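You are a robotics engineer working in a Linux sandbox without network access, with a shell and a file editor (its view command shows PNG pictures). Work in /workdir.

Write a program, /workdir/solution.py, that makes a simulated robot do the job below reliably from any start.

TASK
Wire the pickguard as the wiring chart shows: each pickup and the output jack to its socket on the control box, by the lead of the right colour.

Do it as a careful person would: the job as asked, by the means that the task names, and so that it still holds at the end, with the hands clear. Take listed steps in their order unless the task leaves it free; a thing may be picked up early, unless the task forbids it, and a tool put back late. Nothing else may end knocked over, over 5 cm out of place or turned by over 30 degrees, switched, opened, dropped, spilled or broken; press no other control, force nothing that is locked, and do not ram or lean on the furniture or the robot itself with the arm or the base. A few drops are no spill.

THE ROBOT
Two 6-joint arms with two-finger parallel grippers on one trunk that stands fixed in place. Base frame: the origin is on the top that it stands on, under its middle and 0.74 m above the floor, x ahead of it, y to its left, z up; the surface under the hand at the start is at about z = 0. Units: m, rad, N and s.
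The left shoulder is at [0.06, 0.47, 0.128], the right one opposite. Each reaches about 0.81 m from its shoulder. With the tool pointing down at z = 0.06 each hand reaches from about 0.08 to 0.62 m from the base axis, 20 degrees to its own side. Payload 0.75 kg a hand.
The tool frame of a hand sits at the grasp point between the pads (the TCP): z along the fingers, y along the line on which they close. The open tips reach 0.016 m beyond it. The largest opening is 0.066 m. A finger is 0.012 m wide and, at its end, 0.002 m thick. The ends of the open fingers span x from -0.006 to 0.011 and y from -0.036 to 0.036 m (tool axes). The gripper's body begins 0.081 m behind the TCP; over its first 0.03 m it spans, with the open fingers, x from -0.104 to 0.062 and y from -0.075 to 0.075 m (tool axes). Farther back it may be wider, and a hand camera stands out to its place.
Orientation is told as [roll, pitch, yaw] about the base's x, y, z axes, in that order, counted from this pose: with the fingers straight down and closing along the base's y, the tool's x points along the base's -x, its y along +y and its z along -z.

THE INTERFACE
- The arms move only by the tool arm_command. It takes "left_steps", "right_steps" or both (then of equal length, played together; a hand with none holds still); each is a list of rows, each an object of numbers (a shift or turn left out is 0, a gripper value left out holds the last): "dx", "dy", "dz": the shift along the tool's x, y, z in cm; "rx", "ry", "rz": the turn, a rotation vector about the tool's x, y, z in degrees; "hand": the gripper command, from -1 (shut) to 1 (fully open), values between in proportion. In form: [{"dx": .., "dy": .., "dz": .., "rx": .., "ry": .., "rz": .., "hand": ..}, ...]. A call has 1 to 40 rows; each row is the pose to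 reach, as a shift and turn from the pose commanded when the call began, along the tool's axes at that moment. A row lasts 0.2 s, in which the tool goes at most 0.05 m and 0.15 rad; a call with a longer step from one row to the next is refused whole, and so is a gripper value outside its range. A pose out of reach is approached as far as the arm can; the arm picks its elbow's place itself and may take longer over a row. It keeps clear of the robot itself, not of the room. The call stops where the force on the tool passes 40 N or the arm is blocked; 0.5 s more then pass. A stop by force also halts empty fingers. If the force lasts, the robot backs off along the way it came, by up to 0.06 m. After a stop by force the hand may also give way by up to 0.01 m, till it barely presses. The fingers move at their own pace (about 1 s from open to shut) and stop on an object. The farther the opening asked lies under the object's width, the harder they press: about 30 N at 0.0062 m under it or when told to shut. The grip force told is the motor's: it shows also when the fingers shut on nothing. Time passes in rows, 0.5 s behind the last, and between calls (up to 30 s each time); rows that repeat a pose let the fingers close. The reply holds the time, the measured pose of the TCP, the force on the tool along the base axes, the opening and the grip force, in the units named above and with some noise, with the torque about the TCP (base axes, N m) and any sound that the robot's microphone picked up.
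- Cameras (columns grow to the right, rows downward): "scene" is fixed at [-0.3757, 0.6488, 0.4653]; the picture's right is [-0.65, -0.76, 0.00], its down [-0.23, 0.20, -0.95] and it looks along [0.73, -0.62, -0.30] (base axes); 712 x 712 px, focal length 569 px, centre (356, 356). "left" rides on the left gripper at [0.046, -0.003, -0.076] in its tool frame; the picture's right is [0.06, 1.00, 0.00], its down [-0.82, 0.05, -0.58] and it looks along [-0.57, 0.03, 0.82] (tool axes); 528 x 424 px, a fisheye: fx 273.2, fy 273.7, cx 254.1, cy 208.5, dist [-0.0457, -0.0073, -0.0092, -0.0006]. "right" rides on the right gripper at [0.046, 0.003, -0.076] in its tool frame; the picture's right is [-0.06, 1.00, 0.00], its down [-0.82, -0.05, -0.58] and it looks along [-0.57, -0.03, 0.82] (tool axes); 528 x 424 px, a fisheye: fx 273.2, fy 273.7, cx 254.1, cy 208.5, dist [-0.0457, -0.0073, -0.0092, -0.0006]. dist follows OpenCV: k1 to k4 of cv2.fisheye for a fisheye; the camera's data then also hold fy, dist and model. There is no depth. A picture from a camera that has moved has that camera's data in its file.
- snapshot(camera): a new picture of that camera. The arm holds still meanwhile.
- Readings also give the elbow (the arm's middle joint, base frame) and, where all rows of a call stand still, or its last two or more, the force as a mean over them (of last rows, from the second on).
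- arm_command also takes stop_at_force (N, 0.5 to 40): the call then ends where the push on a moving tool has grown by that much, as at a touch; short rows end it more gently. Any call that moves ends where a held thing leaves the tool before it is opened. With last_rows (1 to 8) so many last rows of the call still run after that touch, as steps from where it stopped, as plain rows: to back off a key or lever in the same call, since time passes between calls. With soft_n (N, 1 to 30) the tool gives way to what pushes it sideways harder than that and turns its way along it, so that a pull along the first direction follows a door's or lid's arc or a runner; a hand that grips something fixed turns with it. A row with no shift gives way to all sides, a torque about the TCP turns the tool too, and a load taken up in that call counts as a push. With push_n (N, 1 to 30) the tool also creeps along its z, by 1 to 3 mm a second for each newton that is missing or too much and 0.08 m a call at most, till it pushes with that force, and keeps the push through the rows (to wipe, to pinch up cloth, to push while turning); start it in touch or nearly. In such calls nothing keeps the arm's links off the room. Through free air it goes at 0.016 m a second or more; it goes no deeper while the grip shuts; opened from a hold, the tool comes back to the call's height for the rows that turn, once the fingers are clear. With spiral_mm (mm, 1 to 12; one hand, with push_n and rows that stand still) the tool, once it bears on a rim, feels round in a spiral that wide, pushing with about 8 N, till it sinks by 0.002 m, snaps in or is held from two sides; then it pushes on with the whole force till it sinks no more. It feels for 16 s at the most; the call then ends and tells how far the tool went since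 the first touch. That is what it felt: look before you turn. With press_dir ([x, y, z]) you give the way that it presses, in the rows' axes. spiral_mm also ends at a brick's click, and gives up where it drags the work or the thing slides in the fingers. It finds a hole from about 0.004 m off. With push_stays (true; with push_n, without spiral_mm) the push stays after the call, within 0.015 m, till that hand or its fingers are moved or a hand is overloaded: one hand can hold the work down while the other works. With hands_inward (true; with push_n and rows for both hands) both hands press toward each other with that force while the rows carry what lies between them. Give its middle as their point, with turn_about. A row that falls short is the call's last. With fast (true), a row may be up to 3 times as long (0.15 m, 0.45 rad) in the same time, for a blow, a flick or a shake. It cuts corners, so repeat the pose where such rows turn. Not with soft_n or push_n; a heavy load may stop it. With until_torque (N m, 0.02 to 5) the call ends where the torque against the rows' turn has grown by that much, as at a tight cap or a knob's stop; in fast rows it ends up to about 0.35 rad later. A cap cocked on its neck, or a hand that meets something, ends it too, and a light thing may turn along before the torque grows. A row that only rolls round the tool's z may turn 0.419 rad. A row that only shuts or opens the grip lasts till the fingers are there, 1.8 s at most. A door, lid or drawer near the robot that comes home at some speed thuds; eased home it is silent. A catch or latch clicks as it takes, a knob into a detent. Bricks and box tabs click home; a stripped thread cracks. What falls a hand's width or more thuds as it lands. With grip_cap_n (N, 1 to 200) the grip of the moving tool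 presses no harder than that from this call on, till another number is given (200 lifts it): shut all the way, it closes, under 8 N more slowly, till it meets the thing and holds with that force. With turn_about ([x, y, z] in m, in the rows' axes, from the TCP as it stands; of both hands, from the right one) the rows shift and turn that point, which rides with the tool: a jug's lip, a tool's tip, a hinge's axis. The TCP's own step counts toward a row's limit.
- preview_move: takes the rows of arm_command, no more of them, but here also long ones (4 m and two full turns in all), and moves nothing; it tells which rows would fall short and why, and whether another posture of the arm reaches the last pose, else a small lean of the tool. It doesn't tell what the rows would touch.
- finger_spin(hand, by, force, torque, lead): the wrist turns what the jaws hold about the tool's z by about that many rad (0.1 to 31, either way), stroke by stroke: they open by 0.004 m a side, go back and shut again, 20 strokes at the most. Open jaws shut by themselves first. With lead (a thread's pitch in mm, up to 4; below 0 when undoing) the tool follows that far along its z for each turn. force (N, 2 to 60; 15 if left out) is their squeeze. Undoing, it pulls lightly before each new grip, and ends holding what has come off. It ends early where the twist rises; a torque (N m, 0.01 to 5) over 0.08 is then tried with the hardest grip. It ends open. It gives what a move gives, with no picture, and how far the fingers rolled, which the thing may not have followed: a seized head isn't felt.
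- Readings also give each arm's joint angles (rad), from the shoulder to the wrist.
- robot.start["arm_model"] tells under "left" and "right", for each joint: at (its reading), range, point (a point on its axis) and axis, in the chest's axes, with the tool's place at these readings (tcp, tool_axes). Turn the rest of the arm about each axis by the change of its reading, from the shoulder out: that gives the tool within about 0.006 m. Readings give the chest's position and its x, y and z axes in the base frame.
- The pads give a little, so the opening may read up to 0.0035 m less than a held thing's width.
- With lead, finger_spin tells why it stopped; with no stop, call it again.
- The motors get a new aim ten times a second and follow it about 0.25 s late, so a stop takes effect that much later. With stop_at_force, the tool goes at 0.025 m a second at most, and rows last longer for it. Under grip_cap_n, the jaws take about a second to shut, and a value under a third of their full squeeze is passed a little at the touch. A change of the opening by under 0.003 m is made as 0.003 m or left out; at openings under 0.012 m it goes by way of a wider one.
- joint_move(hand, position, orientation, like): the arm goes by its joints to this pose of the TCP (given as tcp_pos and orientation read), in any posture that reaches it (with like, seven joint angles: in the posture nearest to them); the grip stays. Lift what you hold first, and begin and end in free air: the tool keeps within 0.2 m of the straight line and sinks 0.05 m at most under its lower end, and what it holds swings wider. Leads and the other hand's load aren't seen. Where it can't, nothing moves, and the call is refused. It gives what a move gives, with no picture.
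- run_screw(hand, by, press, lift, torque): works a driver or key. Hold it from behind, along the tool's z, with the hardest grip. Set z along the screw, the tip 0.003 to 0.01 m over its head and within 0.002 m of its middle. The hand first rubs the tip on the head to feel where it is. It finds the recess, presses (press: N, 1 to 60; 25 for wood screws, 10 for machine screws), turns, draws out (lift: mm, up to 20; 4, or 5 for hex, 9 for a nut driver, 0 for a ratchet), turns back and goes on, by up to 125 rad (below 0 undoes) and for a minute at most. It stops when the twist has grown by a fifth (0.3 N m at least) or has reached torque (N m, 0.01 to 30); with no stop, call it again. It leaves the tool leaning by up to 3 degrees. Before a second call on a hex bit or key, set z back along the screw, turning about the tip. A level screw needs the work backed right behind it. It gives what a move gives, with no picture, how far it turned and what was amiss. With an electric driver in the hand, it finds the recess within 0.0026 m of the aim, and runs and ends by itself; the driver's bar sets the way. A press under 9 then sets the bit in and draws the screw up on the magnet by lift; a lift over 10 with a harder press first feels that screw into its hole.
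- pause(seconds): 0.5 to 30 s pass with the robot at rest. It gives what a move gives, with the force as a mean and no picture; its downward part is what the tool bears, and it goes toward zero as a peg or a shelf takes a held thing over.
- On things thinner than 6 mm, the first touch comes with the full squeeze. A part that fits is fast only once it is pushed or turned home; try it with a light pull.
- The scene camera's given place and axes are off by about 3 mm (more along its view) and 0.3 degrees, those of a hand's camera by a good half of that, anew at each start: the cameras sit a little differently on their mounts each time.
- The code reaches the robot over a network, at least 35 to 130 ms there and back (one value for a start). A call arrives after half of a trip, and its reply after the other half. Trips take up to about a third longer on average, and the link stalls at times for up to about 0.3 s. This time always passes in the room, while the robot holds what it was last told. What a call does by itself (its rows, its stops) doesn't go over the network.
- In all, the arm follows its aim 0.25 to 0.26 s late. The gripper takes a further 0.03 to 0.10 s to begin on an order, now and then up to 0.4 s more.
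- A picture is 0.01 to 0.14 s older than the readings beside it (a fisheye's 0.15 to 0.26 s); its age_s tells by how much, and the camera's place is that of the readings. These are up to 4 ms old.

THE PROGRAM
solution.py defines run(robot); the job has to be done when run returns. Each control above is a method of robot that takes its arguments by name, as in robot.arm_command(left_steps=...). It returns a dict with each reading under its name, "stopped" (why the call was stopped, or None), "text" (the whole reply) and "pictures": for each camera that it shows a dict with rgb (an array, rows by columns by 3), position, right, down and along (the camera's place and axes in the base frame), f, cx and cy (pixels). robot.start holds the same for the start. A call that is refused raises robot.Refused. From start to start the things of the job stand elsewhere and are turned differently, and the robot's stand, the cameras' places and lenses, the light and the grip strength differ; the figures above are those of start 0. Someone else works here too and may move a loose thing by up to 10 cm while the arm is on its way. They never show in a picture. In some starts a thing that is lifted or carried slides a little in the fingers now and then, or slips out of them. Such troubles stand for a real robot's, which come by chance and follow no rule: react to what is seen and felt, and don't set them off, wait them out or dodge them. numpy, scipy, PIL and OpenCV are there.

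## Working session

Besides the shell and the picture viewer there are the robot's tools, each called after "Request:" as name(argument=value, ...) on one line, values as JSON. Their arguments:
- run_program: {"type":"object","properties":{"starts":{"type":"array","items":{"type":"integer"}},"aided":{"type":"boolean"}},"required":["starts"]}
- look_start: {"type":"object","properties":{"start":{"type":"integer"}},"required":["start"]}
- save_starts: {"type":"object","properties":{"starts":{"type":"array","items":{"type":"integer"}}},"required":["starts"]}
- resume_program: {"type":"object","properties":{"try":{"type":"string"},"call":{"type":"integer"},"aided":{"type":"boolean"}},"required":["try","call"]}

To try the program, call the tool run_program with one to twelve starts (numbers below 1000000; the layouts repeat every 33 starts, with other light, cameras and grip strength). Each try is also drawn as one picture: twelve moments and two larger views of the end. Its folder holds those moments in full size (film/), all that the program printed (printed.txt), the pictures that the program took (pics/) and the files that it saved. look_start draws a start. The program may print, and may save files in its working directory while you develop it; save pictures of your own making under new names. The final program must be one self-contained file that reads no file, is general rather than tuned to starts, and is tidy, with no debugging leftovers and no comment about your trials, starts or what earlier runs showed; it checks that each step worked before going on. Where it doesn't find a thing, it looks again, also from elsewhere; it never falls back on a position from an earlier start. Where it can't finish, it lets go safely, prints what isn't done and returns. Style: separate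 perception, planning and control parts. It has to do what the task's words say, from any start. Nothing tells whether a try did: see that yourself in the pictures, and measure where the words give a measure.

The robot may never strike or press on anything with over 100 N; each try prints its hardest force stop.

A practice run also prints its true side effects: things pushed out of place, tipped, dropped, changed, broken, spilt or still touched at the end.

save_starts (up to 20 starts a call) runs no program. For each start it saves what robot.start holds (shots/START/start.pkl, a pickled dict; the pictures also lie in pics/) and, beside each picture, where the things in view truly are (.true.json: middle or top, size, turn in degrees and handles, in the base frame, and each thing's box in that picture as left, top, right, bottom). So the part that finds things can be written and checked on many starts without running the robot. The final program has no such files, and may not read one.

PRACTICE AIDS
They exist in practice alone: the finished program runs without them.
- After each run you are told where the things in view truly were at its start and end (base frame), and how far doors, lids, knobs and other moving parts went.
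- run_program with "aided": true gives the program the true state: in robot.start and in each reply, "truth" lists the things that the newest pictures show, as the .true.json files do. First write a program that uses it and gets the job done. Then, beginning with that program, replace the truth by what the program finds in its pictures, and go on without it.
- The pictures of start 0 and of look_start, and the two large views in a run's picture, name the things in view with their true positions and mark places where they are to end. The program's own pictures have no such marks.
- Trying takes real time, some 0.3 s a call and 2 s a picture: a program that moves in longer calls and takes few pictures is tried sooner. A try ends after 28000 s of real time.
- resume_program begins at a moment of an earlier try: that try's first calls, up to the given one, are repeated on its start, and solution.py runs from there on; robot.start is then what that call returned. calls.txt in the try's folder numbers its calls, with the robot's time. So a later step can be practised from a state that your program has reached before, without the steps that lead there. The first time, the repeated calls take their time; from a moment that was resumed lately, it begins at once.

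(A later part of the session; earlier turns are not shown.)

View /workdir/v/m.png

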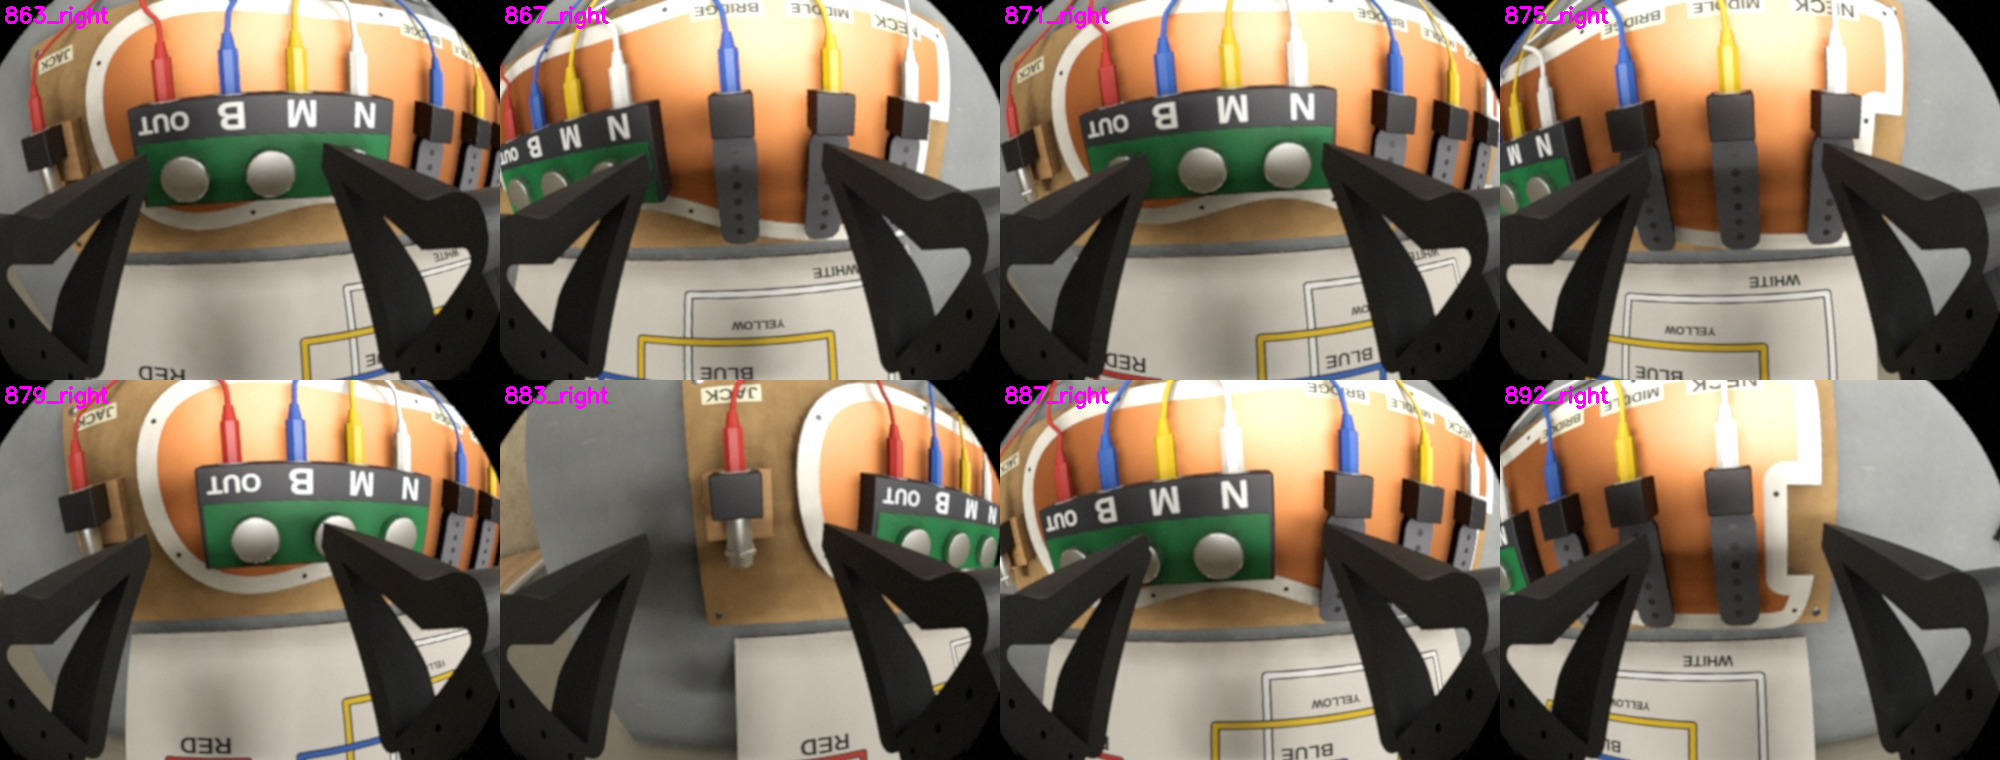

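Request:
run_program(starts=[437,440,442,452,454,477])

```text
start 437: the program ran to its end; ended at 706 s after 843 calls; force stops 0; side effects: none; picture: runs/058_start437/film.png
truly, at the start (base frame, m): white lead middle [0.419, 0.137, 0.002]; white plug middle [0.334, 0.079, 0.005], turned 113.0 degrees; white plug middle [0.318, 0.118, 0.005], turned 112.0 degrees; yellow lead middle [0.137, -0.239, 0.002]; yellow plug middle [0.136, -0.146, 0.005], turned -13.0 degrees; yellow plug middle [0.177, -0.156, 0.005], turned -13.0 degrees; blue lead middle [0.245, -0.38, 0.002]; blue plug middle [0.203, -0.32, 0.005], turned 33.0 degrees; blue plug middle [0.239, -0.298, 0.005], turned 33.0 degrees; red lead middle [0.312, -0.454, 0.002]; red plug middle [0.254, -0.478, 0.005], turned 115.0 degrees; red plug middle [0.236, -0.44, 0.005], turned 115.0 degrees; bracing leaflet middle [0.583, 0.545, 0.133], turned -90.0 degrees; long tone bar middle [0.265, 0.32, 0.007], turned 0.0 degrees; bridge plate middle [0.385, 0.26, 0.01], turned 0.0 degrees; plate rest middle [0.385, 0.26, 0.004], turned -90.0 degrees
truly, at the end (base frame, m): white lead middle [0.318, -0.139, 0.041]; white plug middle [0.343, -0.05, 0.038], turned 89.0 degrees; white plug middle [0.344, -0.216, 0.039], turned -90.0 degrees; yellow lead middle [0.263, -0.177, 0.02]; yellow plug middle [0.344, -0.103, 0.039], turned -90.0 degrees; yellow plug middle [0.343, -0.25, 0.039], turned -90.0 degrees; blue lead middle [0.275, -0.217, 0.022]; blue plug middle [0.344, -0.156, 0.039], turned -90.0 degrees; blue plug middle [0.344, -0.284, 0.038], turned -90.0 degrees; red lead middle [0.28, -0.349, 0.031]; red plug middle [0.344, -0.318, 0.038], turned -90.0 degrees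; red plug middle [0.344, -0.41, 0.038], turned -90.0 degrees; long tone bar middle [0.265, 0.32, 0.007], turned 0.0 degrees; short tone bar middle [0.255, 0.28, 0.006], turned 0.0 degrees; finger brace middle [0.24, 0.24, 0.005], turned 0.0 degrees; bridge plate middle [0.385, 0.26, 0.01], turned 0.0 degrees
All four leads are plugged in as the chart shows.

start 440: the program ran to its end; ended at 843 s after 897 calls; force stops 2, the hardest at 40 N; side effects: none; picture: runs/058_start440/film.png
truly, at the start (base frame, m): white lead middle [0.402, 0.236, 0.002]; white plug middle [0.325, 0.172, 0.005], turned 124.0 degrees; white plug middle [0.301, 0.207, 0.005], turned 124.0 degrees; yellow lead middle [0.122, -0.119, 0.002]; yellow plug middle [0.163, -0.035, 0.005], turned -39.0 degrees; yellow plug middle [0.195, -0.062, 0.005], turned -39.0 degrees; blue lead middle [0.21, -0.301, 0.002]; blue plug middle [0.23, -0.223, 0.005], turned -29.0 degrees; blue plug middle [0.267, -0.244, 0.005], turned -29.0 degrees; red lead middle [0.357, -0.436, 0.002]; red plug middle [0.287, -0.465, 0.005], turned 96.0 degrees; red plug middle [0.282, -0.423, 0.005], turned 96.0 degrees; long tone bar middle [0.315, 0.37, 0.007], turned 0.0 degrees; bridge plate middle [0.435, 0.31, 0.01], turned 0.0 degrees; plate rest middle [0.435, 0.31, 0.004], turned -90.0 degrees; short tone bar middle [0.305, 0.33, 0.006], turned 0.0 degrees
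truly, at the end (base frame, m): white lead middle [0.323, -0.068, 0.034]; white plug middle [0.393, 0.0, 0.039], turned 90.0 degrees; white plug middle [0.393, -0.166, 0.038], turned -90.0 degrees; yellow lead middle [0.313, -0.128, 0.019]; yellow plug middle [0.393, -0.053, 0.038], turned -90.0 degrees; yellow plug middle [0.394, -0.2, 0.038], turned -90.0 degrees; blue lead middle [0.324, -0.171, 0.022]; blue plug middle [0.394, -0.106, 0.038], turned -90.0 degrees; blue plug middle [0.394, -0.234, 0.038], turned -90.0 degrees; red lead middle [0.327, -0.309, 0.028]; red plug middle [0.394, -0.268, 0.039], turned -90.0 degrees; red plug middle [0.394, -0.36, 0.038], turned -89.0 degrees; long tone bar middle [0.315, 0.37, 0.007], turned 0.0 degrees; short tone bar middle [0.305, 0.33, 0.006], turned 0.0 degrees; finger brace middle [0.29, 0.29, 0.005], turned 0.0 degrees; finger brace middle [0.295, 0.255, 0.005], turned -2.0 degrees
All four leads are plugged in as the chart shows.

start 442: the program ran to its end; ended at 734 s after 789 calls; force stops 0; side effects: none; picture: runs/058_start442/film.png
truly, at the start (base frame, m): white lead middle [0.249, -0.048, 0.002]; white plug middle [0.147, -0.035, 0.005], turned 71.0 degrees; white plug middle [0.161, 0.005, 0.005], turned 71.0 degrees; yellow lead middle [0.296, -0.236, 0.002]; yellow plug middle [0.248, -0.162, 0.005], turned 29.0 degrees; yellow plug middle [0.285, -0.142, 0.005], turned 29.0 degrees; blue lead middle [0.265, -0.42, 0.002]; blue plug middle [0.237, -0.349, 0.005], turned 16.0 degrees; blue plug middle [0.278, -0.337, 0.005], turned 16.0 degrees; red lead middle [0.355, -0.491, 0.002]; red plug middle [0.28, -0.488, 0.005], turned 71.0 degrees; red plug middle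 [0.293, -0.448, 0.005], turned 71.0 degrees; long tone bar middle [0.315, 0.32, 0.007], turned 0.0 degrees; bracing leaflet middle [0.633, 0.545, 0.133], turned -90.0 degrees; bridge plate middle [0.435, 0.26, 0.01], turned 0.0 degrees; short tone bar middle [0.305, 0.28, 0.006], turned 0.0 degrees
truly, at the end (base frame, m): white lead middle [0.322, -0.134, 0.032]; white plug middle [0.394, -0.05, 0.039], turned 90.0 degrees; white plug middle [0.394, -0.216, 0.039], turned -90.0 degrees; yellow lead middle [0.313, -0.172, 0.02]; yellow plug middle [0.394, -0.103, 0.039], turned -90.0 degrees; yellow plug middle [0.393, -0.25, 0.039], turned -90.0 degrees; blue lead middle [0.325, -0.22, 0.02]; blue plug middle [0.393, -0.156, 0.038], turned -90.0 degrees; blue plug middle [0.394, -0.284, 0.039], turned -90.0 degrees; red lead middle [0.326, -0.361, 0.031]; red plug middle [0.394, -0.318, 0.038], turned -89.0 degrees; red plug middle [0.394, -0.41, 0.039], turned -91.0 degrees; long tone bar middle [0.315, 0.32, 0.007], turned 0.0 degrees; short tone bar middle [0.305, 0.28, 0.006], turned 0.0 degrees; finger brace middle [0.29, 0.24, 0.005], turned 0.0 degrees; finger brace middle [0.295, 0.205, 0.005], turned -2.0 degrees
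All four leads are plugged in as the chart shows.

start 452: the program ran to its end; ended at 899 s after 990 calls; force stops 0; side effects: none; picture: runs/058_start452/film.png
truly, at the start (base frame, m): white lead middle [0.491, 0.097, 0.002]; white plug middle [0.388, 0.094, 0.005], turned 78.0 degrees; white plug middle [0.396, 0.136, 0.005], turned 78.0 degrees; yellow lead middle [0.297, -0.02, 0.002]; yellow plug middle [0.246, 0.055, 0.005], turned 27.0 degrees; yellow plug middle [0.284, 0.074, 0.005], turned 27.0 degrees; blue lead middle [0.282, -0.27, 0.003]; blue plug middle [0.217, -0.222, 0.005], turned 39.0 degrees; blue plug middle [0.25, -0.196, 0.005], turned 39.0 degrees; red lead middle [0.265, -0.324, 0.002]; red plug middle [0.201, -0.365, 0.005], turned 106.0 degrees; red plug middle [0.189, -0.324, 0.005], turned 106.0 degrees; long tone bar middle [0.315, 0.37, 0.007], turned 0.0 degrees; bridge plate middle [0.435, 0.31, 0.01], turned 0.0 degrees; plate rest middle [0.435, 0.31, 0.004], turned -90.0 degrees; short tone bar middle [0.305, 0.33, 0.006], turned 0.0 degrees
truly, at the end (base frame, m): white lead middle [0.393, -0.094, 0.043]; white plug middle [0.393, 0.0, 0.038], turned 89.0 degrees; white plug middle [0.394, -0.166, 0.039], turned -90.0 degrees; yellow lead middle [0.314, -0.125, 0.021]; yellow plug middle [0.394, -0.053, 0.038], turned -90.0 degrees; yellow plug middle [0.394, -0.2, 0.038], turned -91.0 degrees; blue lead middle [0.324, -0.171, 0.023]; blue plug middle [0.393, -0.106, 0.038], turned -90.0 degrees; blue plug middle [0.394, -0.234, 0.038], turned -90.0 degrees; red lead middle [0.373, -0.316, 0.025]; red plug middle [0.394, -0.36, 0.038], turned -90.0 degrees; red plug middle [0.394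, -0.268, 0.039], turned -90.0 degrees; long tone bar middle [0.315, 0.37, 0.007], turned 0.0 degrees; short tone bar middle [0.305, 0.33, 0.006], turned 0.0 degrees; finger brace middle [0.29, 0.29, 0.005], turned 0.0 degrees; finger brace middle [0.295, 0.255, 0.005], turned -2.0 degrees
All four leads are plugged in as the chart shows.

start 454: the program ran to its end; ended at 1039 s after 1218 calls; force stops 0; side effects: none; picture: runs/058_start454/film.png
truly, at the start (base frame, m): white lead middle [0.351, 0.162, 0.002]; white plug middle [0.258, 0.119, 0.005], turned 103.0 degrees; white plug middle [0.248, 0.159, 0.005], turned 103.0 degrees; yellow lead middle [0.169, -0.141, 0.002]; yellow plug middle [0.188, -0.051, 0.005], turned -25.0 degrees; yellow plug middle [0.226, -0.069, 0.005], turned -25.0 degrees; blue lead middle [0.263, -0.39, 0.003]; blue plug middle [0.25, -0.309, 0.005], turned -7.0 degrees; blue plug middle [0.292, -0.316, 0.005], turned -2.0 degrees; red lead middle [0.249, -0.403, 0.004]; red plug middle [0.173, -0.389, 0.005], turned 65.0 degrees; red plug middle [0.197, -0.346, 0.005], turned 57.0 degrees; long tone bar middle [0.315, 0.37, 0.007], turned 0.0 degrees; bridge plate middle [0.435, 0.31, 0.01], turned 0.0 degrees; plate rest middle [0.435, 0.31, 0.004], turned -90.0 degrees; short tone bar middle [0.305, 0.33, 0.006], turned 0.0 degrees
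truly, at the end (base frame, m): white lead middle [0.371, -0.098, 0.04]; white plug middle [0.393, 0.0, 0.038], turned 90.0 degrees; white plug middle [0.394, -0.166, 0.039], turned -90.0 degrees; yellow lead middle [0.312, -0.127, 0.02]; yellow plug middle [0.393, -0.053, 0.039], turned -90.0 degrees; yellow plug middle [0.393, -0.2, 0.038], turned -90.0 degrees; blue lead middle [0.34, -0.192, 0.026]; blue plug middle [0.394, -0.106, 0.039], turned -90.0 degrees; blue plug middle [0.393, -0.234, 0.039], turned -90.0 degrees; red lead middle [0.346, -0.285, 0.031]; red plug middle [0.393, -0.268, 0.039], turned -90.0 degrees; red plug middle [0.393, -0.36, 0.038], turned 89.0 degrees; long tone bar middle [0.315, 0.37, 0.007], turned 0.0 degrees; short tone bar middle [0.305, 0.33, 0.006], turned 0.0 degrees; finger brace middle [0.29, 0.29, 0.005], turned 0.0 degrees; finger brace middle [0.295, 0.255, 0.005], turned -2.0 degrees
All four leads are plugged in as the chart shows.

start 477: the program ran to its end; ended at 739 s after 870 calls; force stops 2, the hardest at 40 N; side effects: none; picture: runs/058_start477/film.png
truly, at the start (base frame, m): white lead middle [0.289, 0.138, 0.002]; white plug middle [0.195, 0.097, 0.005], turned 102.0 degrees; white plug middle [0.186, 0.138, 0.005], turned 102.0 degrees; yellow lead middle [0.206, -0.067, 0.002]; yellow plug middle [0.171, 0.019, 0.005], turned 9.0 degrees; yellow plug middle [0.212, 0.026, 0.005], turned 9.0 degrees; blue lead middle [0.291, -0.399, 0.002]; blue plug middle [0.255, -0.328, 0.005], turned 12.0 degrees; blue plug middle [0.296, -0.319, 0.005], turned 12.0 degrees; red lead middle [0.376, -0.416, 0.003]; red plug middle [0.322, -0.462, 0.005], turned 124.0 degrees;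 red plug middle [0.299, -0.428, 0.005], turned 122.0 degrees; long tone bar middle [0.315, 0.37, 0.007], turned 0.0 degrees; bridge plate middle [0.435, 0.31, 0.01], turned 0.0 degrees; plate rest middle [0.435, 0.31, 0.004], turned -90.0 degrees; short tone bar middle [0.305, 0.33, 0.006], turned 0.0 degrees
truly, at the end (base frame, m): white lead middle [0.333, -0.082, 0.037]; white plug middle [0.393, 0.0, 0.039], turned 89.0 degrees; white plug middle [0.394, -0.166, 0.038], turned -90.0 degrees; yellow lead middle [0.312, -0.126, 0.02]; yellow plug middle [0.394, -0.053, 0.038], turned -90.0 degrees; yellow plug middle [0.394, -0.2, 0.038], turned -90.0 degrees; blue lead middle [0.325, -0.17, 0.02]; blue plug middle [0.394, -0.106, 0.038], turned -90.0 degrees; blue plug middle [0.393, -0.234, 0.038], turned -90.0 degrees; red lead middle [0.325, -0.306, 0.03]; red plug middle [0.394, -0.268, 0.038], turned -90.0 degrees; red plug middle [0.394, -0.36, 0.038], turned -90.0 degrees; long tone bar middle [0.315, 0.37, 0.007], turned 0.0 degrees; short tone bar middle [0.305, 0.33, 0.006], turned 0.0 degrees; finger brace middle [0.29, 0.29, 0.005], turned 0.0 degrees; finger brace middle [0.295, 0.255, 0.005], turned -2.0 degrees
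All four leads are plugged in as the chart shows.
```

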